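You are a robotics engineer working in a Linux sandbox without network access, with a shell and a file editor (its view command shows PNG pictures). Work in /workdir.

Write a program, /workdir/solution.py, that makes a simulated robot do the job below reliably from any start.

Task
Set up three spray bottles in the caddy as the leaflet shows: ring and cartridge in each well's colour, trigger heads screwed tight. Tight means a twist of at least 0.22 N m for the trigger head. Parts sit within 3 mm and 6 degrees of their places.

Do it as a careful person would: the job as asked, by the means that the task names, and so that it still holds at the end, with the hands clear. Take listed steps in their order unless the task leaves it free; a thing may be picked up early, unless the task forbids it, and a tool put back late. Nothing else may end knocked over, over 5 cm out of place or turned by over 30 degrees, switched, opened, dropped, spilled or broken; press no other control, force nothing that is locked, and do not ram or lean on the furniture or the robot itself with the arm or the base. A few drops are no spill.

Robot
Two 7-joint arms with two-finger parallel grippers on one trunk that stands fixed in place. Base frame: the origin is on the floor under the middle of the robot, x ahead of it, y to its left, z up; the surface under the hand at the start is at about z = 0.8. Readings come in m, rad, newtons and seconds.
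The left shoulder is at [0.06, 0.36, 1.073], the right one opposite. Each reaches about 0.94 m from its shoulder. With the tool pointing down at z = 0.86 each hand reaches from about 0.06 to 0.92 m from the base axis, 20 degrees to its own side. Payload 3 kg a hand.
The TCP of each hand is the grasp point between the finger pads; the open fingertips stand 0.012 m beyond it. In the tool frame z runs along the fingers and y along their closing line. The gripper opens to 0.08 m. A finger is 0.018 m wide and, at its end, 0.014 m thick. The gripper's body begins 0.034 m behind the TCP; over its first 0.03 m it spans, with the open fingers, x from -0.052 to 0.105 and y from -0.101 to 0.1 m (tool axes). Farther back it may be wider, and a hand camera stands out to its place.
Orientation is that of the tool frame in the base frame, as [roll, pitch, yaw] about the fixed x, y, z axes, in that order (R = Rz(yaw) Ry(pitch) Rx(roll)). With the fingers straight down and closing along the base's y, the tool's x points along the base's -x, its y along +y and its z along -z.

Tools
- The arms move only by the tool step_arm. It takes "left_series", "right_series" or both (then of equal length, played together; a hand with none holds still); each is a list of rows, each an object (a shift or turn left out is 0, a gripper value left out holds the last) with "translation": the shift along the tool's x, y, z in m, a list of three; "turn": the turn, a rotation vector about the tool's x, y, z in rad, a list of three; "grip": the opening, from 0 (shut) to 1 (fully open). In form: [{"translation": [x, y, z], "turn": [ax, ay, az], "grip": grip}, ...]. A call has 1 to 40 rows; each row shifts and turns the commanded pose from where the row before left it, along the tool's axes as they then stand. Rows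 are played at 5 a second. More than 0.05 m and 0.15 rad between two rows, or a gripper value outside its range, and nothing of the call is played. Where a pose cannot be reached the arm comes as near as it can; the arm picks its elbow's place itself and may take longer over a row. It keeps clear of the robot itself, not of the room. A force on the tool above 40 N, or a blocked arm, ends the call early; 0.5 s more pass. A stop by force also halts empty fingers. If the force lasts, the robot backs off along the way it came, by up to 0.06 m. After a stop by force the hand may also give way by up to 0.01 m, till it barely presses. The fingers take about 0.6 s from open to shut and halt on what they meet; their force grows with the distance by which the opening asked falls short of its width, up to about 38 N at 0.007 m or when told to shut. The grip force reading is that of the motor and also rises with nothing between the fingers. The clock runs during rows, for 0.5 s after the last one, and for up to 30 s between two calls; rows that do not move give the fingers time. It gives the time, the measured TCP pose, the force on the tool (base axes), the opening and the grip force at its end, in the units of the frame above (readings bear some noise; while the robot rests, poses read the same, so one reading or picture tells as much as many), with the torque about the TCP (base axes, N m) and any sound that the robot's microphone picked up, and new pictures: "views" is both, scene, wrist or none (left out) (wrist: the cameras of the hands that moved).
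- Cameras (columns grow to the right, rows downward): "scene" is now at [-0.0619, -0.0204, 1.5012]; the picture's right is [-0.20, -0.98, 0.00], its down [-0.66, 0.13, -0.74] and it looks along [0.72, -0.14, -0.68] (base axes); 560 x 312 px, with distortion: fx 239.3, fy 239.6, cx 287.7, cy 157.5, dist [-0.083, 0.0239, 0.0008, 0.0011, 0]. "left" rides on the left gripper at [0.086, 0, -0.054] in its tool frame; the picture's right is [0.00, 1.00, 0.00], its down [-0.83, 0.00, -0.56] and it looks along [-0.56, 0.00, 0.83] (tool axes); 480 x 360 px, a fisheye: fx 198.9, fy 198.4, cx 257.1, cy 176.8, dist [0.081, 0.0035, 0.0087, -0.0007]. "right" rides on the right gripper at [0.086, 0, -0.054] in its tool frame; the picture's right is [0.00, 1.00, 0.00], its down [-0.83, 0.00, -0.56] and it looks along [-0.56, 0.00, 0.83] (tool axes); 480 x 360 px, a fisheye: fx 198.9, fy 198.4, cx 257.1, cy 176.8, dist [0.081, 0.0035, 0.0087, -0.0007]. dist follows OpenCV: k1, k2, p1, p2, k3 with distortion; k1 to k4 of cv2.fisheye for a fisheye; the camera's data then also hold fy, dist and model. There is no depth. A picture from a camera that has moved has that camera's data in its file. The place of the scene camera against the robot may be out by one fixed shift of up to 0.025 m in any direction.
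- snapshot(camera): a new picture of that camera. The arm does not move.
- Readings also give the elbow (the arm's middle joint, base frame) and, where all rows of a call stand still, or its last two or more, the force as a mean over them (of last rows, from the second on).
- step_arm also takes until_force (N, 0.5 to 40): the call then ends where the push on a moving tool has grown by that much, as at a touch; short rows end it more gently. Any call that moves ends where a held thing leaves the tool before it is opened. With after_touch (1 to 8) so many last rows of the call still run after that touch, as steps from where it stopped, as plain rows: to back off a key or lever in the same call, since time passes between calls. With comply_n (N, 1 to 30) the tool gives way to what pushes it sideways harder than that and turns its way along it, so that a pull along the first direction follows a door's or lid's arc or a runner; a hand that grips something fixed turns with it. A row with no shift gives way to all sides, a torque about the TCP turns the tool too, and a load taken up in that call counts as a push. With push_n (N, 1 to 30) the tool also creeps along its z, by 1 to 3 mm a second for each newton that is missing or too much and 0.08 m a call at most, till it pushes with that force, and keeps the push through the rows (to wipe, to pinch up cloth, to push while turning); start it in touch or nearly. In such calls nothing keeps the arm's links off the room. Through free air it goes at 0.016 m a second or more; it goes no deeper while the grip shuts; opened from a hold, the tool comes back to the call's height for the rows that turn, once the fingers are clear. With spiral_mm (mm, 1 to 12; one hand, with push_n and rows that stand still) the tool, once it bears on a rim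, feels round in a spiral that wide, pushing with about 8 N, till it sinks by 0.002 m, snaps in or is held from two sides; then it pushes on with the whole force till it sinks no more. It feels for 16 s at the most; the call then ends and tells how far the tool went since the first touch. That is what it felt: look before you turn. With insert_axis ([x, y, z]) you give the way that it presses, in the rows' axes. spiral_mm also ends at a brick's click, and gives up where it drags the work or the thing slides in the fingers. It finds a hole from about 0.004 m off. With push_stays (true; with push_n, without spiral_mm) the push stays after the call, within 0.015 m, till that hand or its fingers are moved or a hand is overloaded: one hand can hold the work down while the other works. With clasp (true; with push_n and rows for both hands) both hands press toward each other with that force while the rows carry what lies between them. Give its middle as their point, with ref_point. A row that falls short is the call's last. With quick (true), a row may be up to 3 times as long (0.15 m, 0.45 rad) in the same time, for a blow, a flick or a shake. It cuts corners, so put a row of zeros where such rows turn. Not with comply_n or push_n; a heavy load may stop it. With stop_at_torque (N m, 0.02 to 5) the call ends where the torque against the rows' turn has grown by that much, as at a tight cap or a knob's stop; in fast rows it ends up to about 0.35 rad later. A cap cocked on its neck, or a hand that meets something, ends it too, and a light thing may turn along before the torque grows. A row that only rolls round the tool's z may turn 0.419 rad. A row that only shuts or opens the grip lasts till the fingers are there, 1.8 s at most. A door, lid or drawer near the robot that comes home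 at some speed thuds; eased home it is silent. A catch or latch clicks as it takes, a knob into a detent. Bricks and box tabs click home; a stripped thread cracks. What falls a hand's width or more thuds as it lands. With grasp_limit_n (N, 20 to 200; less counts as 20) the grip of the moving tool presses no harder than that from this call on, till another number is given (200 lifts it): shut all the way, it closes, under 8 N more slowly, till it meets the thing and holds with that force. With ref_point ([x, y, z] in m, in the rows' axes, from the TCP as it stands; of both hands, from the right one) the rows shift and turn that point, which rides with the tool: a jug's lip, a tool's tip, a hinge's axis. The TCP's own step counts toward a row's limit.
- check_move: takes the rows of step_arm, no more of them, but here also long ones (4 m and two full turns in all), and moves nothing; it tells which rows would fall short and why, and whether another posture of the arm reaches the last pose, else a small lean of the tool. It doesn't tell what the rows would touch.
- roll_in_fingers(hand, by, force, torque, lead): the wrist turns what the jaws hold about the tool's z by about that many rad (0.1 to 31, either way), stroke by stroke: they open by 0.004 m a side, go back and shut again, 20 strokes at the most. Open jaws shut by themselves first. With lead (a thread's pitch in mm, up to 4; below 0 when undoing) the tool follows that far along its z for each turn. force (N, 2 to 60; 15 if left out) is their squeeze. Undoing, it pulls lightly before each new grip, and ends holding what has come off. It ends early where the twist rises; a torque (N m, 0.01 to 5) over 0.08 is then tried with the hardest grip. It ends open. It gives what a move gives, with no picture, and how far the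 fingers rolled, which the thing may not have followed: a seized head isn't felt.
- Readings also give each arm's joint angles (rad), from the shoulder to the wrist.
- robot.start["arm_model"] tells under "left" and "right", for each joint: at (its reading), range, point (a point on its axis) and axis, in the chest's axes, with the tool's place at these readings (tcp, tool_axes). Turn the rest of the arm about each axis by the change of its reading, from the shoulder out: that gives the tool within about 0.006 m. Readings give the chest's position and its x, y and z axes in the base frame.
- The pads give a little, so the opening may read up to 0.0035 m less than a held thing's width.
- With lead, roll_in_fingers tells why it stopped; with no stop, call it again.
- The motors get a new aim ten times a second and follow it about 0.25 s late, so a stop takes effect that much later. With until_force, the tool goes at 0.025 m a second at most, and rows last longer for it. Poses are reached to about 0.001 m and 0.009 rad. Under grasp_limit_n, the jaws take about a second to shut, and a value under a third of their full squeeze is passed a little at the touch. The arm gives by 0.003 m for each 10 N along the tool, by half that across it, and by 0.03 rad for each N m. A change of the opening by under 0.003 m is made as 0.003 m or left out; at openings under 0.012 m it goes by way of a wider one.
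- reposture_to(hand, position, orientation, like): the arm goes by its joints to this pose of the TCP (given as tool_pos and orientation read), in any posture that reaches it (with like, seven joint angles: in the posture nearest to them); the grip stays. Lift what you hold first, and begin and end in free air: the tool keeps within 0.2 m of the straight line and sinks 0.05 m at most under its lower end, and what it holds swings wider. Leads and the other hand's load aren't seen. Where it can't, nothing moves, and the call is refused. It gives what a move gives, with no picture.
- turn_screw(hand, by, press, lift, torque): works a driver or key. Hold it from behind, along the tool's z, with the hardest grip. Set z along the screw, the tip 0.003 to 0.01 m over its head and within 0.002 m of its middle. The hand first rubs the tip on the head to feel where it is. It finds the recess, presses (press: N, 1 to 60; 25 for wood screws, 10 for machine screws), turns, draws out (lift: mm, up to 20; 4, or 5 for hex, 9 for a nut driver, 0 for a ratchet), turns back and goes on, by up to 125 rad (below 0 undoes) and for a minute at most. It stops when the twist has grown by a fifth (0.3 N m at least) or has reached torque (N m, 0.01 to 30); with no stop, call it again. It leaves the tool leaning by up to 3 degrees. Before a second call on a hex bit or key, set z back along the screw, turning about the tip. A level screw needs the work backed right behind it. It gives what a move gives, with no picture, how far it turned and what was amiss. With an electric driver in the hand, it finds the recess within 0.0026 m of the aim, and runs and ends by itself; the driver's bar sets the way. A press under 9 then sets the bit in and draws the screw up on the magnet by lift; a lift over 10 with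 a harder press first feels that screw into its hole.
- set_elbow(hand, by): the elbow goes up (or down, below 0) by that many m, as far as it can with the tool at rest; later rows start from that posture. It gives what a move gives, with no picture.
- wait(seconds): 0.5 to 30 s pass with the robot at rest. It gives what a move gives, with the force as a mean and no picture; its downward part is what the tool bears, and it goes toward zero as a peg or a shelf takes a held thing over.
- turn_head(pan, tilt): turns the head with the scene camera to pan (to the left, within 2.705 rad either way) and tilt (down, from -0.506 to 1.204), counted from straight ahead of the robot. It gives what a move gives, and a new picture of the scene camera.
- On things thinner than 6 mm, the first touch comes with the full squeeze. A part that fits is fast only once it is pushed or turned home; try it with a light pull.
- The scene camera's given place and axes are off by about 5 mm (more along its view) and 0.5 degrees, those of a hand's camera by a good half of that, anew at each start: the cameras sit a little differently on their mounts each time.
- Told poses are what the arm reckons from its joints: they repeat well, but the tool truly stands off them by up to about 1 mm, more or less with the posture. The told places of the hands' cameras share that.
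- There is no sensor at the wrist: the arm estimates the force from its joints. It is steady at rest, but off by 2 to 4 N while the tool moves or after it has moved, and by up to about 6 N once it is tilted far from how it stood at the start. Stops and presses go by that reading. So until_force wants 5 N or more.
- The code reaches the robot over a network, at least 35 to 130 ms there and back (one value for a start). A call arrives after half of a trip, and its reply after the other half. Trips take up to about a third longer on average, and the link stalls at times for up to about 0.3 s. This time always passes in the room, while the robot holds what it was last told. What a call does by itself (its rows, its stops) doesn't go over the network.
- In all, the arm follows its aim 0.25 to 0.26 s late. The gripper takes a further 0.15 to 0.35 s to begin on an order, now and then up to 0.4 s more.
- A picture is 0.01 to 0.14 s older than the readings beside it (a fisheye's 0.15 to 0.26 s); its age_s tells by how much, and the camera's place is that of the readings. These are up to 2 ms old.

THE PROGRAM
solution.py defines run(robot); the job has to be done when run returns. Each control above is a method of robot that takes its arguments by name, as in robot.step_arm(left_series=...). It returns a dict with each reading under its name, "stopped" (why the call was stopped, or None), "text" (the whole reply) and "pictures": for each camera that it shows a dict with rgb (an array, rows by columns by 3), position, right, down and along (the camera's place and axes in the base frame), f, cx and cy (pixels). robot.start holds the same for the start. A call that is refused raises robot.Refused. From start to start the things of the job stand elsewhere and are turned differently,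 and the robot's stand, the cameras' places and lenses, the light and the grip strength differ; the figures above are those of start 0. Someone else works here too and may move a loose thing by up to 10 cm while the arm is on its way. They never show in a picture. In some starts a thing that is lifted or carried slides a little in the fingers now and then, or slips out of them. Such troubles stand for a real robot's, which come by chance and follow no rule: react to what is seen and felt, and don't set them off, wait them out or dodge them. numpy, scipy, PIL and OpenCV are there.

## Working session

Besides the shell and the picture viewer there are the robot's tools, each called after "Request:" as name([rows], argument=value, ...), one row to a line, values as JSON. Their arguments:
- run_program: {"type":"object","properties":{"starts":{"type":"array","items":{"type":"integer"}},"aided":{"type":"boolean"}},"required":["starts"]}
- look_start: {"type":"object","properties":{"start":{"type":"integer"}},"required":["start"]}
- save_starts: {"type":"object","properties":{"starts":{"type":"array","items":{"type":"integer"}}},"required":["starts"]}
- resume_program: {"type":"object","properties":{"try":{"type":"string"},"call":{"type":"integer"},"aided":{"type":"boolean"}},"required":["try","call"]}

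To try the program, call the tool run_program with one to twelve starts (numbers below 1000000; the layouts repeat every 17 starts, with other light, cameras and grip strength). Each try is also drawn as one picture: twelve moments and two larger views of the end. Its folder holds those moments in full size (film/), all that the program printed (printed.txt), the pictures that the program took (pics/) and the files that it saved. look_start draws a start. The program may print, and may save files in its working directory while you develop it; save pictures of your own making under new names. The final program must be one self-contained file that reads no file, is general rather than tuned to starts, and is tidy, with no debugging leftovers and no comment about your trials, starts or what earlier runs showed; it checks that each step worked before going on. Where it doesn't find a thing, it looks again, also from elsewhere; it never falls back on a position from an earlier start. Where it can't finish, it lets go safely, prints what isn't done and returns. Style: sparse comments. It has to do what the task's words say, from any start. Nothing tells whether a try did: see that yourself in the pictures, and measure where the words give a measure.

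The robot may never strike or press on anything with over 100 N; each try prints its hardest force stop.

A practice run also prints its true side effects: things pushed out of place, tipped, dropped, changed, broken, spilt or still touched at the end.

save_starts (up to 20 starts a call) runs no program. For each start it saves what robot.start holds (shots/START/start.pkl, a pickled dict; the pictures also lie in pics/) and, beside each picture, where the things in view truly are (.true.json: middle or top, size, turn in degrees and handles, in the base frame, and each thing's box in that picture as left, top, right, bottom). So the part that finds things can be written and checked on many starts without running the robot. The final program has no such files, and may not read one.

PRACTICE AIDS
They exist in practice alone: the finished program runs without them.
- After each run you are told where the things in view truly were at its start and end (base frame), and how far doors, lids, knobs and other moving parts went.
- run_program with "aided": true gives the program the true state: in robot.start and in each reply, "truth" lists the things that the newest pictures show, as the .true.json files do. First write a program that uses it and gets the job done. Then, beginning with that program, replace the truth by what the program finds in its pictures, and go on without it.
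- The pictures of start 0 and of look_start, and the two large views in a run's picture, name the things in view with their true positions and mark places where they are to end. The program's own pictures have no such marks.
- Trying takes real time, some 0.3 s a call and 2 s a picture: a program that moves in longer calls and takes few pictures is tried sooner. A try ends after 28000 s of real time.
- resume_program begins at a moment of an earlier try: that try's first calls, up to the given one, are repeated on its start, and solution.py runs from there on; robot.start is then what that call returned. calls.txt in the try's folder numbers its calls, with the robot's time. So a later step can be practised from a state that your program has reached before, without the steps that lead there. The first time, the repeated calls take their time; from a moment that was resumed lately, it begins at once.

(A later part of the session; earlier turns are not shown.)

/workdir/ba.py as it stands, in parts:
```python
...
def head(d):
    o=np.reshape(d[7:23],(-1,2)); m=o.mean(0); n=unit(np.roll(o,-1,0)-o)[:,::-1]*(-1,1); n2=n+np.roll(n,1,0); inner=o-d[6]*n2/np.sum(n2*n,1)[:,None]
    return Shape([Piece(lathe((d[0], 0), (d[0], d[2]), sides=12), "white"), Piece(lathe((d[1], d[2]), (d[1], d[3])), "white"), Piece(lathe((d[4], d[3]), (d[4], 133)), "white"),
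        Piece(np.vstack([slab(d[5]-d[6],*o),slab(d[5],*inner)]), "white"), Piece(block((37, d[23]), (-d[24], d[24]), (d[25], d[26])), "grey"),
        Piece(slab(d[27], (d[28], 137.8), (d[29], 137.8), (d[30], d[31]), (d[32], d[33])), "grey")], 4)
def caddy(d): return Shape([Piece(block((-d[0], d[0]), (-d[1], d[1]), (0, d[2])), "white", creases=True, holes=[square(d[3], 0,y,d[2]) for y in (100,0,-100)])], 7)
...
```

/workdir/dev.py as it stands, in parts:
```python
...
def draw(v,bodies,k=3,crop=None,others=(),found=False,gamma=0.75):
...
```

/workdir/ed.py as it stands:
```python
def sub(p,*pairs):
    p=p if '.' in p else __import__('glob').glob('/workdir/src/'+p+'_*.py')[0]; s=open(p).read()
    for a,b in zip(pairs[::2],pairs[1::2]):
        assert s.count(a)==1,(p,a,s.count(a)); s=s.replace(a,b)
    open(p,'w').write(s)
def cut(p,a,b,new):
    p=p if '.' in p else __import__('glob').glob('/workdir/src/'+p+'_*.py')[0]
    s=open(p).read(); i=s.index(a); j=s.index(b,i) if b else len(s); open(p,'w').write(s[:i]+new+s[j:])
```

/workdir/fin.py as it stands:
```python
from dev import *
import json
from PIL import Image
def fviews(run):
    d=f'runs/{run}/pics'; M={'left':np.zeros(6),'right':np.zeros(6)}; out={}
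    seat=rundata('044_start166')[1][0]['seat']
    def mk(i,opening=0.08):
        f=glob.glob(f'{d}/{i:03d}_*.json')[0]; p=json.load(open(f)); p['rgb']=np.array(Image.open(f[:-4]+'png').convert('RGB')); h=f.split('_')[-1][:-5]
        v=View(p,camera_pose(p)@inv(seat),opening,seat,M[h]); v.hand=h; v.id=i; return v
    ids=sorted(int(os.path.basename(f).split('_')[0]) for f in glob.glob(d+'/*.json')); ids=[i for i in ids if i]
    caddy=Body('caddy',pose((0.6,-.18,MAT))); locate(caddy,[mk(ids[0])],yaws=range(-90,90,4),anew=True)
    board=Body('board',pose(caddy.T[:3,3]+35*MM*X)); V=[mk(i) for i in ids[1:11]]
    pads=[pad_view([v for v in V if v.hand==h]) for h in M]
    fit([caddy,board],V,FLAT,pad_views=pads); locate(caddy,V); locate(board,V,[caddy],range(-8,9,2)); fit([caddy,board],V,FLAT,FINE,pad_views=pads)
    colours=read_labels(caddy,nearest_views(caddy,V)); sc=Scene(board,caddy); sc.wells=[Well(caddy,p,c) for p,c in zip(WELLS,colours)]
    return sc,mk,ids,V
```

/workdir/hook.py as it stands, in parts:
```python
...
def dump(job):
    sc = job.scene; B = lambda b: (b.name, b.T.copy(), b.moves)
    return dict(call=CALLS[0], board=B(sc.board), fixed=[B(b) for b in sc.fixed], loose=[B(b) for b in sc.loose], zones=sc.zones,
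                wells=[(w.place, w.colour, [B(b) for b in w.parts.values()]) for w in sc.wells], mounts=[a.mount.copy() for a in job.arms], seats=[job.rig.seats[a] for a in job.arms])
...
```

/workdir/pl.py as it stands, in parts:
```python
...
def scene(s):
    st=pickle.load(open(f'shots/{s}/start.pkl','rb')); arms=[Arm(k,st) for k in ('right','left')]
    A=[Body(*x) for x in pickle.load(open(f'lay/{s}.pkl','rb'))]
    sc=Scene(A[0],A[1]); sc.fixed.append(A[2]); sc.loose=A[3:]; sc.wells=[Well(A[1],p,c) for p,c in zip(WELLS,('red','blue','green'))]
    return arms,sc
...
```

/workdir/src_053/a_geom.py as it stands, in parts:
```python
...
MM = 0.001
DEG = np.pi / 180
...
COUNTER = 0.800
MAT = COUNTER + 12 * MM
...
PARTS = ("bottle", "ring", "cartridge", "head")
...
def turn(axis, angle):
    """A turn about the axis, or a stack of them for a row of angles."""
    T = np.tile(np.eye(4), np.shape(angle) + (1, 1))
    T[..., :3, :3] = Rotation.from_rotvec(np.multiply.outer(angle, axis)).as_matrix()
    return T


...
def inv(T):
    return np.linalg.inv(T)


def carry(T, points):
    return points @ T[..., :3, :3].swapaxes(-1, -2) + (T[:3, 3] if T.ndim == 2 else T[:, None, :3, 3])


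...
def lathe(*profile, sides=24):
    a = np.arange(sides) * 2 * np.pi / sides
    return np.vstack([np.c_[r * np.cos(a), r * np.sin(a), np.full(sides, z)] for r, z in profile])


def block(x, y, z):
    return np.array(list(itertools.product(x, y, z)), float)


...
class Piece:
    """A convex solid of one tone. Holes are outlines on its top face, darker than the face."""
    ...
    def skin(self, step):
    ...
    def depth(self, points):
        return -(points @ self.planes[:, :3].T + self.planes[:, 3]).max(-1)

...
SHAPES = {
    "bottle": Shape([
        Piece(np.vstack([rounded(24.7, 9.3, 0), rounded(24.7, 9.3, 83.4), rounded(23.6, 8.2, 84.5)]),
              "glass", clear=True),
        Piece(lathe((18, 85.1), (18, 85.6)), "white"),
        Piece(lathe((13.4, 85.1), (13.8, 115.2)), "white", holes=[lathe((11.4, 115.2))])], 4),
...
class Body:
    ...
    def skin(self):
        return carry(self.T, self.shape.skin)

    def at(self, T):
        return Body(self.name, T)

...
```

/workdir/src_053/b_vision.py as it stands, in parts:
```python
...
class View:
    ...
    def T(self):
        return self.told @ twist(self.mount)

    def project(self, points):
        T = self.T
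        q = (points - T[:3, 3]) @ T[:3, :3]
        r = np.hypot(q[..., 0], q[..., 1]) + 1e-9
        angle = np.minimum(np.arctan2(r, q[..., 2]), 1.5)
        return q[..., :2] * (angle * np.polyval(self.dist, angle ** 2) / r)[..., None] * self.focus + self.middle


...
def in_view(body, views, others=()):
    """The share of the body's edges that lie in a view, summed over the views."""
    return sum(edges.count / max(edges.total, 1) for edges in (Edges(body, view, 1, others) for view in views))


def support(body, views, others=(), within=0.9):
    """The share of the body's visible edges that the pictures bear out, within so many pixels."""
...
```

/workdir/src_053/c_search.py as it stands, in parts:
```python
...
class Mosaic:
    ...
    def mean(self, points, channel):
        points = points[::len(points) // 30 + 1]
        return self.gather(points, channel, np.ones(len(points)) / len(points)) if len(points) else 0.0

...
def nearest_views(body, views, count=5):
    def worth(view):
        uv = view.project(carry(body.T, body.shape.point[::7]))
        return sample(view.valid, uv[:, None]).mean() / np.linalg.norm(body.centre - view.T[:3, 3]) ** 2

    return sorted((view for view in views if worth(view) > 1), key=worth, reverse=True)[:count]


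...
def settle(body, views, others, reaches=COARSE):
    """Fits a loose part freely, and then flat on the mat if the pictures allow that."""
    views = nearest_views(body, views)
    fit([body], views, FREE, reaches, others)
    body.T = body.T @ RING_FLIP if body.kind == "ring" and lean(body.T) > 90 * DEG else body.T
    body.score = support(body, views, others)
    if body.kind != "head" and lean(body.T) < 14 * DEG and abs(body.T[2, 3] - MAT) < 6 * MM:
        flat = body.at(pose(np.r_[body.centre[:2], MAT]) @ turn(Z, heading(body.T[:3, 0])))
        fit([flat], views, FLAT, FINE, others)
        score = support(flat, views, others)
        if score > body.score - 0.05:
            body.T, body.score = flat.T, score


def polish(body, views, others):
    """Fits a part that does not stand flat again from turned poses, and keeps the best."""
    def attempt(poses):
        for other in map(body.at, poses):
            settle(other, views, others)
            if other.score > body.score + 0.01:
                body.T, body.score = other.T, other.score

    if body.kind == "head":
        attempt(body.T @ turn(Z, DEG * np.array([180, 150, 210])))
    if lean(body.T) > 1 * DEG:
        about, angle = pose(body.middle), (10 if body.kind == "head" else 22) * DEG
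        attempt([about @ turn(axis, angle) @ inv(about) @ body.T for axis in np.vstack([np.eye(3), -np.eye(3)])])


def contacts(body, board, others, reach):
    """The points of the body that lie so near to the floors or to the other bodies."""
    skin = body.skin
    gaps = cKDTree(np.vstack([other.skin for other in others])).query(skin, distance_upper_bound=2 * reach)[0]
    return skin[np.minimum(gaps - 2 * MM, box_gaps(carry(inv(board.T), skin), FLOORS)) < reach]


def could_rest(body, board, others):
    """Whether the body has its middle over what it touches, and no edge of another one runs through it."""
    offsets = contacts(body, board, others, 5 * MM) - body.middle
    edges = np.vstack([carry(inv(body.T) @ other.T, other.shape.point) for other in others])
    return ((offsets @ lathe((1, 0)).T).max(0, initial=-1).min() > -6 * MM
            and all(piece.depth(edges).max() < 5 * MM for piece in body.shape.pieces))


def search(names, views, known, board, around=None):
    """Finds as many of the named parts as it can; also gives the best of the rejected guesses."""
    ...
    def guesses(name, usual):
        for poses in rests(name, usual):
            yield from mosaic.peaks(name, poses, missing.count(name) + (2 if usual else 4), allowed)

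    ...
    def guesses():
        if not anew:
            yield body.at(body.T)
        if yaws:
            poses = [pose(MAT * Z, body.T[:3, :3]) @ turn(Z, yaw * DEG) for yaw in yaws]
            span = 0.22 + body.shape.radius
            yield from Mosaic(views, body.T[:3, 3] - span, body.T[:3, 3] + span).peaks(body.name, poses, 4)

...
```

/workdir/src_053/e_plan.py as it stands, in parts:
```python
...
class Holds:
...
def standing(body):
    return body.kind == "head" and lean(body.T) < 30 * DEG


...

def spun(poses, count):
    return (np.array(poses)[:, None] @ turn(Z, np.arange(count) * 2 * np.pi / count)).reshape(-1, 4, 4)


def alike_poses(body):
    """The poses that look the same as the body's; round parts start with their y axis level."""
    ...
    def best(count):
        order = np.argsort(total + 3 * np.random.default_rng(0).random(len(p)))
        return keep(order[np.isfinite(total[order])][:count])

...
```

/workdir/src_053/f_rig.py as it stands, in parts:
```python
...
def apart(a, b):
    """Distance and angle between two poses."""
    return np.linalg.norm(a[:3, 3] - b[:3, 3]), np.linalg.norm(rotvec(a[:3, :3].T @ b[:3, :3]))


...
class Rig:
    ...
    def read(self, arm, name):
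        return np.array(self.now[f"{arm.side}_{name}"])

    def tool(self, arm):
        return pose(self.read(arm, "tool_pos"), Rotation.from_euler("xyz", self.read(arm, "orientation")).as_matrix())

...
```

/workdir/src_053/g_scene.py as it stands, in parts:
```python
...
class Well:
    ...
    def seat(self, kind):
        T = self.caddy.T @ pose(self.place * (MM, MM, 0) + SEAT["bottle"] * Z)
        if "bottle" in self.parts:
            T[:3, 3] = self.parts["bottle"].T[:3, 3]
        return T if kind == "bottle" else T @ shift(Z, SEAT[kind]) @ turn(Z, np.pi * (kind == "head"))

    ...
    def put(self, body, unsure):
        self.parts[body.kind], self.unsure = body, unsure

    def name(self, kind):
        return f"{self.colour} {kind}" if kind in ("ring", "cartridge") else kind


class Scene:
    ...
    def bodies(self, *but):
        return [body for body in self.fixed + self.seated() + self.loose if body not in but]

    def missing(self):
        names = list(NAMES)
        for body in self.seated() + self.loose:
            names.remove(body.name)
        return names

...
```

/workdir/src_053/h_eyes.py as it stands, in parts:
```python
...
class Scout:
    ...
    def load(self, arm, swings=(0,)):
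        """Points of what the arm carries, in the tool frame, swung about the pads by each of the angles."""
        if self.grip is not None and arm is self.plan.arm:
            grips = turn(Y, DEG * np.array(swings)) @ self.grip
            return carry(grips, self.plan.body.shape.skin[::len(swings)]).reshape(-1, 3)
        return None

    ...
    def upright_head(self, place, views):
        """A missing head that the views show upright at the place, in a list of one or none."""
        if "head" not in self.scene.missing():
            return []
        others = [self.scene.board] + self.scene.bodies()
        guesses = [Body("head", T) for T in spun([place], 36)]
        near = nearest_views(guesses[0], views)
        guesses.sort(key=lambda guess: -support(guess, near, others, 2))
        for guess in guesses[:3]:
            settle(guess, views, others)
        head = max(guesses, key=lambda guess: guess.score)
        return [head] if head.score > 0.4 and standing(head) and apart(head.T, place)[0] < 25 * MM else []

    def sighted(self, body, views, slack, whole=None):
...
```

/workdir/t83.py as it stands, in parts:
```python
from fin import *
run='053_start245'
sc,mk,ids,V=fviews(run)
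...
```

```bash
cd /workdir && python - <<'E'
from ed import *
sub('h','''        return [head] if head.score > 0.4 and standing(head) and apart(head.T, place)[0] < 25 * MM else []
''','''        shown = head.score > 0.4 and in_view(head, near, others) > 1.5
        return [head] if shown and standing(head) and apart(head.T, place)[0] < 25 * MM else []
''')
sub('c','''    body.score = support(body, views, others)
    if body.kind != "head" and''','''    sunk = max(COUNTER - 3 * MM - body.skin[:, 2].min(), 0)
    body.score = support(body, views, others) - 0.02 * sunk / MM
    if body.kind != "head" and''')
sub('c','''        attempt(body.T @ turn(Z, DEG * np.array([180, 150, 210])))''','''        attempt(body.T @ turn(Z, DEG * np.array([180, 150, 210, 45, -45, 90, -90])))''')
E
grep -n "^MAT\|COUNTER *=\|MAT, COUNTER" src/a_geom.py
cat > t84.py <<'E'
from fin import *
run='053_start245'
sc,mk,ids,V=fviews(run)
for w in sc.wells:
    for k in PARTS:
        if k=='head' and w.colour!='blue': continue
        w.put(Body(w.name(k),w.seat(k)),False)
for first_ in (529,634,650,690,759,778,797,836,995,724):
    k=ids.index(first_); n=10 if first_==724 else 4
    R=[mk(i) for i in ids[k:k+n]]; pt=None if n==10 else np.r_[np.mean([v.tool[:2,3] for v in R],0),MAT]; t=time.time()
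    found,rej=search(['head','head'],R,[sc.board]+sc.bodies(),sc.board,pt)
    print(first_,round(time.time()-t),[(round(b.score,2),np.round(b.centre,3).tolist(),np.round(b.T[:3,0],1).tolist(),round(b.T[2,2],2)) for b in found],[round(b.score,2) for b in rej[:2]])
E
python t84.py | sed 's/np.float64//g'
```

```text
16:COUNTER = 0.800
17:MAT = COUNTER + 12 * MM
529 55 [((0.58), [0.593, -0.05, 0.83], [0.5, -0.3, -0.8], (0.32))] [(0.26), (0.25)]
634 55 [] [(0.32), (0.28)]
650 58 [] [(0.32), (0.32)]
690 59 [] [(0.3), (0.29)]
759 57 [((0.62), [0.592, -0.049, 0.831], [0.5, -0.3, -0.8], (0.33))] [(0.28), (0.25)]
778 55 [] [(0.27), (0.25)]
797 47 [] [(0.27), (0.26)]
836 57 [] [(0.36), (0.29)]
995 57 [] [(0.29), (0.26)]
724 8 [((0.72), [0.573, -0.049, 0.84], [-1.0, 0.0, 0.0], (0.34))] [(0.28), (0.28)]
```

```bash
cd /workdir && cat > t85.py <<'E'
from fin import *
run='053_start245'
sc,mk,ids,V=fviews(run)
for w in sc.wells:
    for k in PARTS:
        if k=='head' and w.colour!='blue': continue
        w.put(Body(w.name(k),w.seat(k)),False)
O=[sc.board]+sc.bodies()
k=ids.index(724); true=search(['head'],[mk(i) for i in ids[k:k+10]],O,sc.board)[0][0]; pickle.dump(true.T,open('t85.pkl','wb'))
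print(true.T, could_rest(true,sc.board,O))
for first_ in (529,690,778):
    k=ids.index(first_); R=[mk(i) for i in ids[k:k+4]]; r=[]; t=time.time()
    for a in range(-180,180,15):
        g=true.at(true.T@turn(Z,a*DEG)); settle(g,R,O); r.append(f'{a}:{g.score:.2f}/{apart(g.T,true.T)[1]/DEG:.0f}')
    print(first_,round((time.time()-t)/24,2),' '.join(r))
E
python t85.py
```

```text
[[-0.9991 -0.0227 -0.0368  0.5885]
 [ 0.0423 -0.3436 -0.9382  0.0235]
 [ 0.0087 -0.9388  0.3443  0.8128]
 [ 0.      0.      0.      1.    ]] False
529 0.09 -180:0.49/173 -165:0.47/168 -150:0.46/151 -135:0.48/135 -120:0.49/117 -105:0.49/98 -90:0.46/90 -75:0.49/79 -60:0.51/56 -45:0.52/41 -30:0.57/16 -15:0.66/1 0:0.66/1 15:0.66/1 30:0.52/22 45:0.53/46 60:0.53/60 75:0.58/76 90:0.59/92 105:0.59/106 120:0.58/122 135:0.58/122 150:0.51/147 165:0.48/166
690 0.09 -180:0.52/179 -165:0.54/167 -150:0.51/148 -135:0.52/132 -120:0.53/119 -105:0.53/106 -90:0.54/90 -75:0.54/81 -60:0.56/61 -45:0.57/47 -30:0.57/29 -15:0.73/1 0:0.73/1 15:0.73/1 30:0.60/16 45:0.59/51 60:0.62/60 75:0.62/75 90:0.63/84 105:0.61/109 120:0.58/123 135:0.58/124 150:0.53/146 165:0.52/159
778 0.06 -180:0.69/179 -165:0.69/179 -150:0.70/179 -135:0.47/140 -120:0.44/139 -105:0.53/117 -90:0.50/85 -75:0.42/64 -60:0.36/45 -45:0.42/26 -30:0.46/19 -15:0.45/17 0:0.74/2 15:0.74/2 30:0.49/20 45:0.53/61 60:0.55/63 75:0.55/77 90:0.53/118 105:0.51/131 120:0.50/135 135:0.51/156 150:0.54/163 165:0.68/179
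```

```bash
cd /workdir && cp src_053/c_search.py src/c_search.py && python - <<'E'
from ed import *
sub('c','''def polish(body, views, others):
    """Fits a part that does not stand flat again from turned poses, and keeps the best."""
    def attempt(poses):
        for other in map(body.at, poses):
            settle(other, views, others)
            if other.score > body.score + 0.01:
                body.T, body.score = other.T, other.score

    if body.kind == "head":
        attempt(body.T @ turn(Z, DEG * np.array([180, 150, 210])))
''','''def likely_spins(head, views, others):
    """The turns of a head about its tube that the views bear out best."""
    views = nearest_views(head, views)
    return sorted(spun([head.T], 24), key=lambda T: -support(head.at(T), views, others, 2))[:3]


def polish(body, views, others):
    """Fits a part that does not stand flat again from turned poses, and keeps the best."""
    def merit(guess):
        return guess.score - 0.02 * max(COUNTER - 3 * MM - guess.skin[:, 2].min(), 0) / MM

    def attempt(poses):
        for other in map(body.at, poses):
            settle(other, views, others)
            if merit(other) > merit(body) + 0.01:
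                body.T, body.score = other.T, other.score

    if body.kind == "head":
        attempt([body.T @ turn(Z, np.pi), *likely_spins(body, views, others)])
''')
sub('h','''        guesses = [Body("head", T) for T in spun([place], 36)]
        near = nearest_views(guesses[0], views)
        guesses.sort(key=lambda guess: -support(guess, near, others, 2))
        for guess in guesses[:3]:
            settle(guess, views, others)
        head = max(guesses, key=lambda guess: guess.score)
        shown = head.score > 0.4 and in_view(head, near, others) > 1.5
''','''        guesses = [Body("head", T) for T in likely_spins(Body("head", place), views, others)]
        for guess in guesses:
            settle(guess, views, others)
        head = max(guesses, key=lambda guess: guess.score)
        shown = head.score > 0.4 and in_view(head, nearest_views(head, views), others) > 1.5
''')
sub('e','''def spun(poses, count):
    return (np.array(poses)[:, None] @ turn(Z, np.arange(count) * 2 * np.pi / count)).reshape(-1, 4, 4)


''','')
E
grep -n "^def " src/a_geom.py | head -20; sed -n '/^def turn/,/^def /p' src/a_geom.py
```

```text
25:def pose(p=(0, 0, 0), R=np.eye(3)):
31:def turn(axis, angle):
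38:def shift(axis, distance):
45:def twist(d):
49:def inv(T):
53:def carry(T, points):
57:def unit(v):
61:def rotvec(R):
65:def heading(v):
69:def wrap(angle, period=2 * np.pi):
73:def lean(T):
82:def lathe(*profile, sides=24):
87:def block(x, y, z):
91:def slab(half, *outline):
95:def rounded(half, r, z):
101:def square(half, x, y, z):
105:def along(a, b, step):
204:def ring_shape(colour):
209:def cartridge_shape(colour):
214:def post_pieces(foot):
def turn(axis, angle):
    """A turn about the axis, or a stack of them for a row of angles."""
    T = np.tile(np.eye(4), np.shape(angle) + (1, 1))
    T[..., :3, :3] = Rotation.from_rotvec(np.multiply.outer(angle, axis)).as_matrix()
    return T


def shift(axis, distance):
```

```bash
cd /workdir && python - <<'E'
from ed import *
sub('a','''def twist(d):''','''def spun(poses, count):
    return (np.array(poses)[:, None] @ turn(Z, np.arange(count) * 2 * np.pi / count)).reshape(-1, 4, 4)


def twist(d):''')
E
sed -i "s/search(\['head','head'\]/search(['head']/" t84.py; python t84.py | sed 's/np.float64//g' > t84.out &
cat > t86.py <<'E'
# survey regression: old against new search, heads only, on the final-build runs
import sys
from fin import *
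new=polish
exec(open('src_053/c_search.py').read().split('def polish')[1].split('def contacts')[0].join(['def old_polish','']))
res={}
for run in [os.path.basename(d) for d in sorted(glob.glob('runs/05[23]_*'))]:
    sc,mk,ids,V=fviews(run); V=[mk(i) for i in ids[1:11]]; O=[sc.board]+sc.bodies(); out=[]
    for f in (old_polish,new):
        polish=f; t=time.time(); found,_=search(sc.missing(),V,O,sc.board); out.append([b for b in found if b.kind=='head']); dt=time.time()-t
    txt=[]
    for b in out[1]:
        o=min(out[0],key=lambda o:np.linalg.norm(o.centre-b.centre)); d,a=apart(o.T,b.T)
        txt.append(f'{o.score:.2f}>{b.score:.2f}'+(f' ({d/MM:.0f}mm {a/DEG:.0f}deg xz {o.T[2,0]:.2f}>{b.T[2,0]:.2f})' if a>4*DEG or d>2*MM else ''))
    print(run,len(out[0]),len(out[1]),round(dt),txt,flush=True)
E
timeout 560 python t86.py > t86.out; wait; cat t84.out t86.out
```

```text
Still running in the background as job /tmp/bash_jobs.1000/2eac298b2b15 (pid 7125).
```

```bash
cd /workdir && sleep 30; cat t84.out t86.out
```

```text
529 59 [] [(0.27), (0.26)]
634 64 [] [(0.32), (0.28)]
650 66 [] [(0.32), (0.32)]
690 68 [] [(0.3), (0.29)]
759 60 [] [(0.36), (0.28)]
778 63 [] [(0.27), (0.26)]
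797 58 [] [(0.27), (0.26)]
836 66 [] [(0.36), (0.29)]
995 69 [] [(0.3), (0.29)]
724 3 [((0.72), [0.573, -0.049, 0.84], [-1.0, 0.0, 0.0], (0.34))] []
052_start230 3 3 20 ['0.72>0.72', '0.69>0.69', '0.61>0.61']
052_start231 3 3 11 ['0.81>0.81', '0.76>0.76', '0.66>0.66']
052_start232 3 3 21 ['0.78>0.78', '0.76>0.76', '0.60>0.60']
052_start233 3 3 13 ['0.84>0.84', '0.62>0.62', '0.72>0.72']
052_start234 3 3 10 ['0.75>0.75', '0.76>0.76', '0.68>0.68']
052_start235 3 3 18 ['0.79>0.79', '0.78>0.78', '0.60>0.60']
052_start236 3 3 14 ['0.82>0.82', '0.75>0.75', '0.72>0.72']
052_start237 3 3 10 ['0.75>0.75', '0.75>0.75', '0.74>0.74']
052_start238 3 3 12 ['0.77>0.77', '0.77>0.77', '0.68>0.68']
052_start239 3 3 11 ['0.73>0.73', '0.70>0.70', '0.70>0.70']
052_start240 3 3 14 ['0.74>0.74', '0.72>0.72', '0.69>0.69']
052_start241 2 2 18 ['0.74>0.74', '0.62>0.62']
053_start236 3 3 15 ['0.82>0.82', '0.76>0.76', '0.72>0.72']
053_start242 3 3 15 ['0.74>0.74', '0.71>0.71', '0.61>0.61']
053_start243 3 3 12 ['0.78>0.78', '0.78>0.78', '0.68>0.68']
053_start244 3 3 12 ['0.79>0.79', '0.78>0.78', '0.77>0.77']
053_start245 3 3 13 ['0.76>0.76', '0.76>0.76', '0.71>0.71']
053_start246 3 3 12 ['0.75>0.75', '0.72>0.72', '0.71>0.71']
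```

```bash
cd /workdir && cat > t87.py <<'E'
from fin import *
run='053_start245'
sc,mk,ids,V=fviews(run)
for w in sc.wells:
    for k in PARTS:
        if k=='head' and w.colour!='blue': continue
        w.put(Body(w.name(k),w.seat(k)),False)
O=[sc.board]+sc.bodies()
b=Body('head',pickle.load(open('t85.pkl','rb')))
k=ids.index(690); R=[mk(i) for i in ids[k:k+4]]; settle(b,R,O)
for reach in (5,8):
    c=contacts(b,sc.board,O,reach*MM); off=c-b.middle
    print(reach,len(c),np.round(carry(inv(b.T),c)[::max(1,len(c)//8)]/MM).tolist(),(off@lathe((1,0)).T).max(0,initial=-1).min()/MM)
edges=np.vstack([carry(inv(b.T)@o.T,o.shape.point) for o in O]); print([round(p.depth(edges).max()/MM,1) for p in b.shape.pieces], b.shape.middle)
ims=[draw(mk(i,op),[b,sc.caddy],2.5,(b.centre-.02*Y,70),O[2:]) for i,op in ((683,.07),(690,.08),(830,.05))]
cv2.imwrite('v/a.png',np.hstack(ims)[...,::-1])
E
python t87.py; grep -n '"caddy"' -A8 src/a_geom.py | head -30
```

```text
5 10 [[-0.0, -2.0, -0.0], [-2.0, -1.0, 0.0], [-1.0, 1.0, -0.0], [-1.0, 2.0, -0.0], [-2.0, 0.0, 5.0], [0.0, -2.0, -0.0], [1.0, -2.0, 0.0], [2.0, 0.0, -0.0], [2.0, 0.0, 0.0], [2.0, 0.0, 5.0]] -111.34823667340135
8 20 [[-0.0, -2.0, -0.0], [0.0, -2.0, 8.0], [-1.0, 1.0, -0.0], [-2.0, 0.0, 5.0], [-2.0, 0.0, 13.0], [0.0, -2.0, -0.0], [0.0, -2.0, 8.0], [2.0, 0.0, -0.0], [2.0, 0.0, 5.0], [2.0, 0.0, 16.0]] -98.74622845097363
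[np.float64(-58.1), np.float64(-40.1), np.float64(-30.9), np.float64(-11.8), np.float64(-13.8), np.float64(-25.2)] [ 0.0035 -0.      0.1233]
246:    "caddy": Shape([Piece(block((-36, 36), (-144.9, 144.9), (0, 39.2)), "white", creases=True,
247-                          holes=[square(26, *well) for well in WELLS])], 7),
248-    "board": Shape([Piece(block((-157.5, 157.5), (-387.4, 387.4), (-0.5, 0)), "dark")]
249-                   + [piece for post in POSTS for piece in post_pieces(post)], 14),
250-    "leaflet": Shape([Piece(slab(208, (-96, 2), (51, 2), (55, 267)), "grey", creases=True),
251-                      Piece(block((-96, 98), (-208, 208), (0, 2)), "grey")], 12),
252-    "post": Shape(post_pieces(np.zeros(3))[1:], 2),
253-    "tube": Shape([Piece(lathe((1.9, 0), (1.9, 93.3)), "grey")], 2),
254-    "pads": pads_shape(),
--
258:SHAPES["caddy"].solids = [Piece(block(x, y, (0, 39.2)), "white") for x, y in (
259-    *((x, (-145, 145)) for x in ((-36, -26), (26, 36))),
260-    *(((-36, 36), y) for y in ((-145, -126), (-74, -26), (26, 74), (126, 145))))]
261-SHAPES["tube"].only(SHAPES["tube"].point[:, 2] < 30 * MM)
262-SHAPES["board"].skin = MM * np.vstack([lathe(*((14, z) for z in np.linspace(4, 114, 15)), (7, 114), sides=14) + post
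263-                                       for post in POSTS])
264-for _colour in COLOURS:
265-    SHAPES[_colour + " ring"] = ring_shape(_colour)
266-    SHAPES[_colour + " cartridge"] = cartridge_shape(_colour)
```

View /workdir/v/a.png

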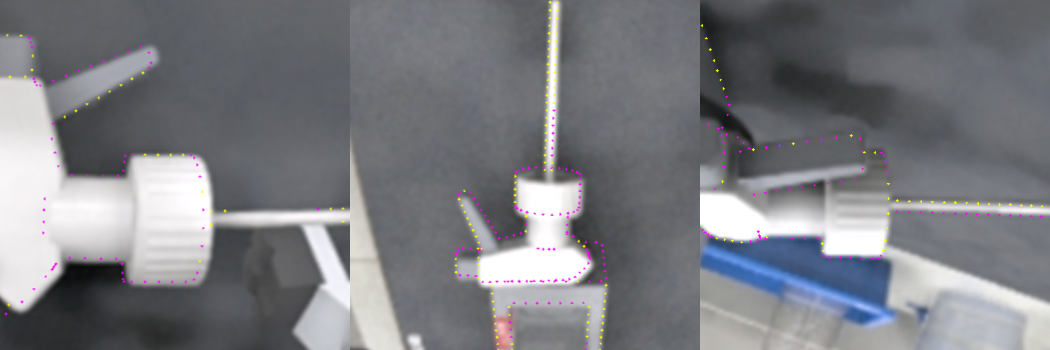

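```bash
cd /workdir && python - <<'E'
import json,glob
for t in json.load(open(glob.glob('shots/0/pics/*scene.true.json')[0])):
    if 'caddy' in t['name']: print(t)
E
sed -n '/^class Shape/,/^def ring_shape/p' src/a_geom.py; sed -n '/^def along/,/^class Shape/p' src/a_geom.py | head -50; python mont.py 052_start236 419,424,455 1.6 3 240,0,480,180
```

```text
class Shape:
    def __init__(self, pieces, step):
        self.pieces = self.solids = pieces
        rows = []
        for piece in pieces:
            own = np.array([np.r_[row, CHANNEL.get(piece.tone, -1)] for row in piece.edges(step * MM)])
            for other in pieces:
                if other is not piece and other.tone == piece.tone:
                    own = own[other.depth(own[:, :3]) < -0.3 * MM]
            rows.append(own)
        rows = np.vstack(rows)
        self.point, self.tangent, self.face1, self.face2, self.out = rows[:, :15].reshape(-1, 5, 3).swapaxes(0, 1)
        self.mark, self.channel = rows[:, 15].astype(int), rows[:, 16].astype(int)
        self.corners = np.vstack([piece.corners for piece in pieces])
        self.centre = (self.corners.min(0) + self.corners.max(0)) / 2
        self.radius = np.linalg.norm(self.corners - self.centre, axis=1).max()
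        self.middle = np.average([p.centre for p in pieces], 0, [p.hull.volume for p in pieces])
        self.opaque = not any(piece.clear for piece in pieces)
        self.enough = 0.5 if self.opaque else 0.38
        self.skin = np.vstack([piece.skin(max(4, min(step, 8)) * MM) for piece in pieces if piece.radius < 0.3])

    def only(self, chosen):
        """Keeps the chosen edge samples."""
        for name in ("point", "tangent", "face1", "face2", "out", "mark", "channel"):
            setattr(self, name, getattr(self, name)[chosen])
        return self

    def hides(self, eye, points):
        hidden = np.zeros(len(points), bool)
        ray = unit(eye - points)
        for piece in self.pieces:
            close = np.linalg.norm(np.cross(piece.centre - points, ray), axis=1) < piece.radius
            if close.any() and not piece.clear:
                hidden[close] |= piece.hides(eye, points[close])
        return hidden

    def outline(self, eye):
        """The edge samples seen from the eye, and which of them border the tone."""
        one, other = (np.sum((eye - self.point) * face, 1) > 0 for face in (self.face1, self.face2))
        rim = np.where(self.mark == 2, one, one != other)
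        seen = np.flatnonzero(rim | (one & other & (self.mark == 1)))
        seen = seen[~self.hides(eye, self.point[seen] + np.outer(self.mark[seen] == 2, 1.5 * MM * Z))]
        return seen, rim[seen]


def ring_shape(colour):
def along(a, b, step):
    n = max(1, int(round(np.linalg.norm(b - a) / step)))
    return a + (b - a) * ((np.arange(n) + 0.5) / n)[:, None]


class Piece:
    """A convex solid of one tone. Holes are outlines on its top face, darker than the face."""

    def __init__(self, points, tone, holes=(), creases=False, clear=False):
        self.hull = ConvexHull(points * MM)
        self.corners = self.hull.points[self.hull.vertices]
        self.planes = np.unique(np.round(self.hull.equations, 7), axis=0)
        self.centre = self.corners.mean(0)
        self.radius = np.linalg.norm(self.corners - self.centre, axis=1).max()
        self.tone, self.holes, self.creases, self.clear = tone, holes, creases, clear

    def edges(self, step):
        """Rows of point, tangent, the two face normals, the way out of the tone, crease flag."""
        hull = self.hull
        for i, near in enumerate(hull.neighbors):
            for k, j in enumerate(near):
                n1, n2 = hull.equations[i, :3], hull.equations[j, :3]
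                if i < j and n1 @ n2 < 0.9999:
                    a, b = hull.points[np.delete(hull.simplices[i], k)]
                    for p in along(a, b, step):
                        yield np.r_[p, unit(b - a), n1, n2, unit(n1 + n2), self.creases and n1 @ n2 < 0.6]
        for hole in self.holes:
            for a, b in zip(hole * MM, np.roll(hole, -1, 0) * MM):
                for p in along(a, b, step):
                    yield np.r_[p, unit(b - a), Z, -Z, np.cross(Z, unit(b - a)), 2]

    def skin(self, step):
        points = []
        for a, b, c in self.hull.points[self.hull.simplices]:
            n = int(max(np.linalg.norm(u - v) for u, v in ((a, b), (b, c), (c, a))) / step * 1.5) + 1
            i, j = np.triu_indices(n + 1)
            points.append(a + np.outer(i, b - a) / n + np.outer(j - i, c - a) / n)
        points = np.vstack([self.corners] + points)
        return points[np.unique(np.floor(points / step), axis=0, return_index=True)[1]]

    def depth(self, points):
        return -(points @ self.planes[:, :3].T + self.planes[:, 3]).max(-1)

    def hides(self, eye, points, near=1.2 * MM):
        """Whether the lines from the points to the eye pass through the solid."""
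        height = points @ self.planes[:, :3].T + self.planes[:, 3]
        slope = unit(eye - points) @ self.planes[:, :3].T
        with np.errstate(divide="ignore", invalid="ignore"):
            t = -(height + 0.1 * MM) / slope
        enter = np.where(slope < 0, t, -np.inf).max(1)Traceback (most recent call last):
  File "<stdin>", line 3, in <module>
TypeError: string indices must be integers, not 'str'
```

View /workdir/v/a.png

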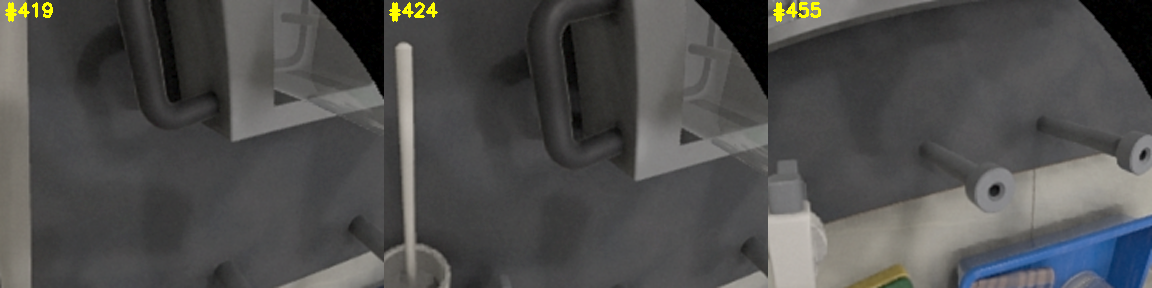

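```bash
cd /workdir && python - <<'E'
import json,glob
d=json.load(open(glob.glob('shots/0/pics/*scene.true.json')[0]))
L=d if isinstance(d,list) else [x for v in d.values() if isinstance(v,list) for x in v]
for t in L:
    if isinstance(t,dict) and t.get('name')=='bottle caddy': print(t)
E
cat > t88.py <<'E'
from fin import *
sc,mk,ids,V=fviews('052_start236')
def loop(side,out=166,half=21,z=33):
    P=[(-half,145),(-half,out),(half,out),(half,145)]
    return np.vstack([np.linspace((*a,z),(*b,z),8) for a,b in zip(P,P[1:])])*(1,side,1)*MM
ims=[]
for i in (419,424,336,380,485):
    v=mk(i); im=cv2.resize((255*np.clip(v.rgb/1.0,0,1)**.7).astype(np.uint8),None,fx=3,fy=3,interpolation=cv2.INTER_CUBIC)
    side=1 if i==485 else -1
    P=carry(sc.caddy.T,loop(side)); K=carry(sc.caddy.T,np.array([(x,145*side,39.2) for x in (-36,36)])*MM)
    for p in v.project(P): cv2.circle(im,tuple(np.round((p+.5)*3).astype(int)),2,(255,255,0),-1)
    for p in v.project(K): cv2.circle(im,tuple(np.round((p+.5)*3).astype(int)),3,(255,0,255),-1)
    c=v.project(P.mean(0)); ims.append(cv2.getRectSubPix(im,(300,300),tuple(map(float,c*3))))
cv2.imwrite('v/a.png',np.hstack(ims)[...,::-1])
E
python t88.py
```

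```text
{'name': 'bottle caddy', 'centre': [0.685, -0.13, 0.833], 'size': [0.359, 0.072, 0.041], 'yaw': -90.0, 'tilt': 0, 'foot_top_z': [0.812, 0.853], 'box': [237, 143, 321, 170]}
```

View /workdir/v/a.png

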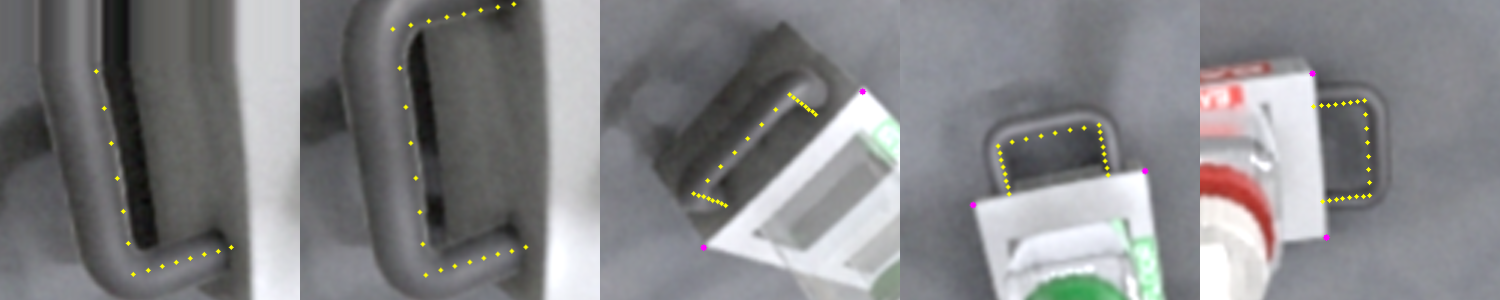

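```bash
cd /workdir && sed -i 's/out=166,half=21,z=33/out=175.5,half=24,z=30/' t88.py && python t88.py; sed -n '/^def rounded/,/^def along/p' src/a_geom.py; grep -n "solids\|\.skin" src/*.py | cut -c1-150 | grep -v "^src/e_plan\|^src/i_job"
```

```text
def rounded(half, r, z):
    a = (np.arange(16) - np.arange(16) // 4) * np.pi / 6
    corner = np.repeat([(1, 1), (-1, 1), (-1, -1), (1, -1)], 4, axis=0) * (half - r)
    return np.c_[corner + r * np.c_[np.cos(a), np.sin(a)], np.full(16, z)]


def square(half, x, y, z):
    return np.array([(x + a * half, y + b * half, z) for a, b in ((1, 1), (-1, 1), (-1, -1), (1, -1))])


def along(a, b, step):
src/a_geom.py:165:        self.pieces = self.solids = pieces
src/a_geom.py:182:        self.skin = np.vstack([piece.skin(max(4, min(step, 8)) * MM) for piece in pieces if piece.radius < 0.3])
src/a_geom.py:258:SHAPES["caddy"].solids = [Piece(block(x, y, (0, 39.2)), "white") for x, y in (
src/a_geom.py:262:SHAPES["board"].skin = MM * np.vstack([lathe(*((14, z) for z in np.linspace(4, 114, 15)), (7, 114), sides=14) + post
src/a_geom.py:285:        return carry(self.T, self.shape.skin)
src/c_search.py:173:        return guess.score - 0.02 * max(COUNTER - 3 * MM - guess.skin[:, 2].min(), 0) / MM
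src/c_search.py:190:    skin = body.skin
src/c_search.py:191:    gaps = cKDTree(np.vstack([other.skin for other in others])).query(skin, distance_upper_bound=2 * reach)[0]
src/d_arm.py:140:        self.points = np.vstack([body.skin for body in self.bodies])
src/d_arm.py:169:            for piece in body.shape.solids:
src/g_scene.py:61:        return (abs(carry(inv(self.caddy.T), body.skin)[:, :2]) < (28 * MM, 128 * MM)).all(1).any()
src/h_eyes.py:29:            return carry(grips, self.plan.body.shape.skin[::len(swings)]).reshape(-1, 3)
```

View /workdir/v/a.png

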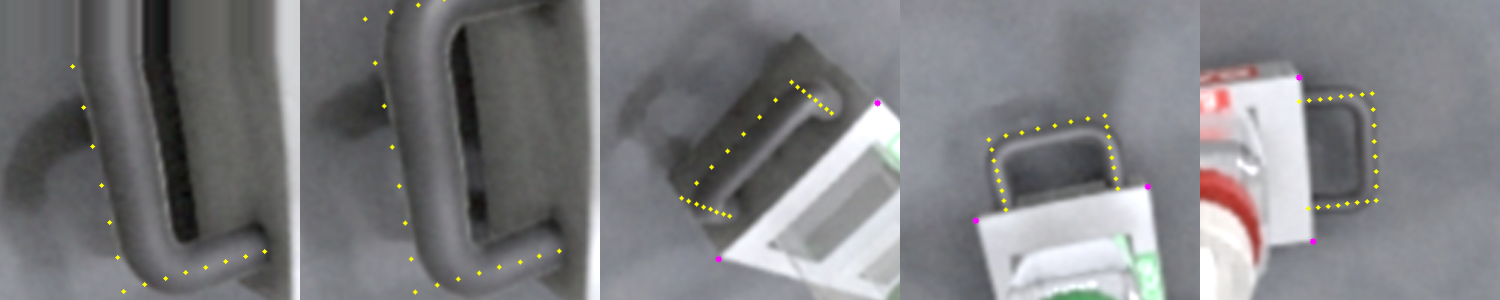

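```bash
cd /workdir && sed -i 's/out=175.5,half=24,z=30/out=175,half=23,z=36.5/' t88.py && python t88.py
```

```text
(no output)
```

View /workdir/v/a.png

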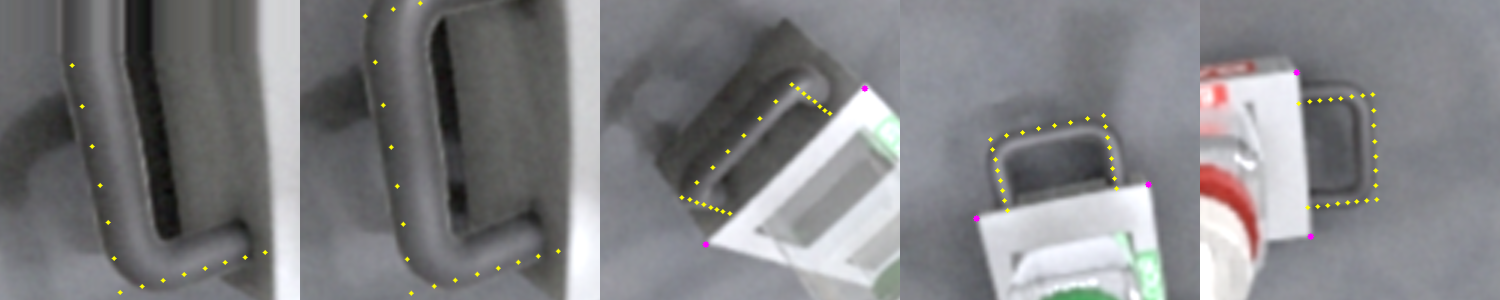

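```bash
cd /workdir && python - <<'E'
from ed import *
sub('a','''SHAPES["caddy"].solids = [Piece(block(x, y, (0, 39.2)), "white") for x, y in (
''','''HANDLES = [Piece(block((-27, 27), (145 * end, 179 * end), (29, 40.5)), "dark") for end in (-1, 1)]
SHAPES["caddy"].skin = np.vstack([SHAPES["caddy"].skin] + [handle.skin(5 * MM) for handle in HANDLES])
SHAPES["caddy"].solids = HANDLES + [Piece(block(x, y, (0, 39.2)), "white") for x, y in (
''')
E
cat mock.py | cut -c1-200 | head -60; (python t84.py | sed 's/np.float64//g' > t84.out) & sleep 1; echo started
```

```text
from pl import *
import warnings,traceback
class Mock:
    class Refused(Exception): pass
    def __init__(s,start):
        s.start=start; s.now={k:v for k,v in start.items() if k not in('pictures',)}; s.A={k:Arm(k,start) for k in('left','right')}; s.n=0; s.short=0; s.bad=set()
    def set(s,h,q):
        T=s.A[h].forward(q[None])[0][0]; s.now[h+'_joint angles']=q; s.now[h+'_tool_pos']=T[:3,3]; s.now[h+'_orientation']=Rotation.from_matrix(T[:3,:3]).as_euler('xyz')
    def out(s,stop=None): s.n+=1; return dict(s.now,stopped=stop)
    def reposture_to(s,hand,position,orientation,like): s.set(hand,np.array(like)); return s.out()
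    def wait(s,seconds): return s.out()
    def step_arm(s,**k):
        h='left' if 'left_series' in k else 'right'; a=s.A[h]; q=np.array(s.now[h+'_joint angles']); T=a.forward(q[None])[0][0]
        for i,r in enumerate(k[h+'_series']):
            t,w=np.array(r.get('translation',[0,0,0.])),np.array(r.get('turn',[0,0,0.]))
            assert np.linalg.norm(t)<=.05 and np.linalg.norm(w)<=(.419 if not w[:2].any() and not t.any() else .15),r
            T=T@twist(np.r_[t,w])
            if 'grip' in r: assert 0<=r['grip']<=1; s.now[h+'_gripper_width']=r['grip']*.08 or s.job.plan.width-.0015
            if t.any(): q,e=a.inverse(T[None],q[None],5,0); q=q[0]; s.short=max(s.short,e[0]); e[0]>.002 and s.bad.add(' '.join(f.name for f in traceback.extract_stack()[-6:-3])+' '+s.job.plan.body.na
            else: q=q+np.eye(7)[6]*w[2]
        s.set(h,q); return s.out('torque' if 'stop_at_torque' in k and abs(k[h+'_series'][0]['turn'][2])<.06 else None)
class J(Job):
    def survey(self):
        for arm in self.arms: self.park(arm)
        self.scene=self.given; self.scene.zones=[]; self.views_all_over()
    def sighted(self,body,*a):
        b=body.at(body.T); b.score=1; return b
    def sits(self,*a): return True
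    def seen_grip(self,*a): return self.grip
    def aim(self,*a): pass
    def anchored(self,plan,view): return plan.place
    def follow_caddy(self,*a): pass
    def tighten(self,arm): return True
    def review(self,around=None): self.views_all_over() if around is None else self.views_around(around)
    def choose(self):
        t=time.time(); p=super().choose(); self.tc+=time.time()-t; T,P=p.pick@p.hold,p.place@p.shut
        rel=lambda x:'(%d,%d)'%tuple((x-self.scene.board.T[:3,3])[:2]*1000)
        if p.goal.kind!='well' or p.cost>12: self.o+=f' {p.body.name[0]}{p.body.kind[0].upper()}{rel(p.body.centre)}>{p.goal.kind[0]}{rel(p.place[:3,3]) if p.goal.kind=="mat" else "" if p.goal.kind=="
        return p
_st=J.step
def st(self,d):
    try: _st(self,d)
    except Trouble: raise
    except Exception: print(traceback.format_exc()[-500:]); raise
J.step=st
Rig.look=lambda self,arm:None
_en=J.enter
def en(self,*a):
    global support; old=support; import dev; dev.support=lambda *a,**k:1
    try: return _en(self,*a)
    finally: dev.support=old
J.enter=en; Rig.look=lambda self,arm:type('V',(),dict(tool=self.tool(arm)))
ROUTES=[]
_go=J.go
def go(self,arm,T,q):
    if self.load(arm) is not None: ROUTES.append((self.plan.body.kind,self.plan.goal.kind,arm,__import__("copy").copy(self.scene.world()),self.rig.joints(arm),q,self.rig.width(arm),self.sweep(arm),sel
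    if self.load(arm) is not None: w=ROUTES[-1][3]; w.bodies=[b.at(b.T.copy()) for b in w.bodies]
    _go(self,arm,T,q)
J.go=go
warnings.simplefilter('ignore')
started
```

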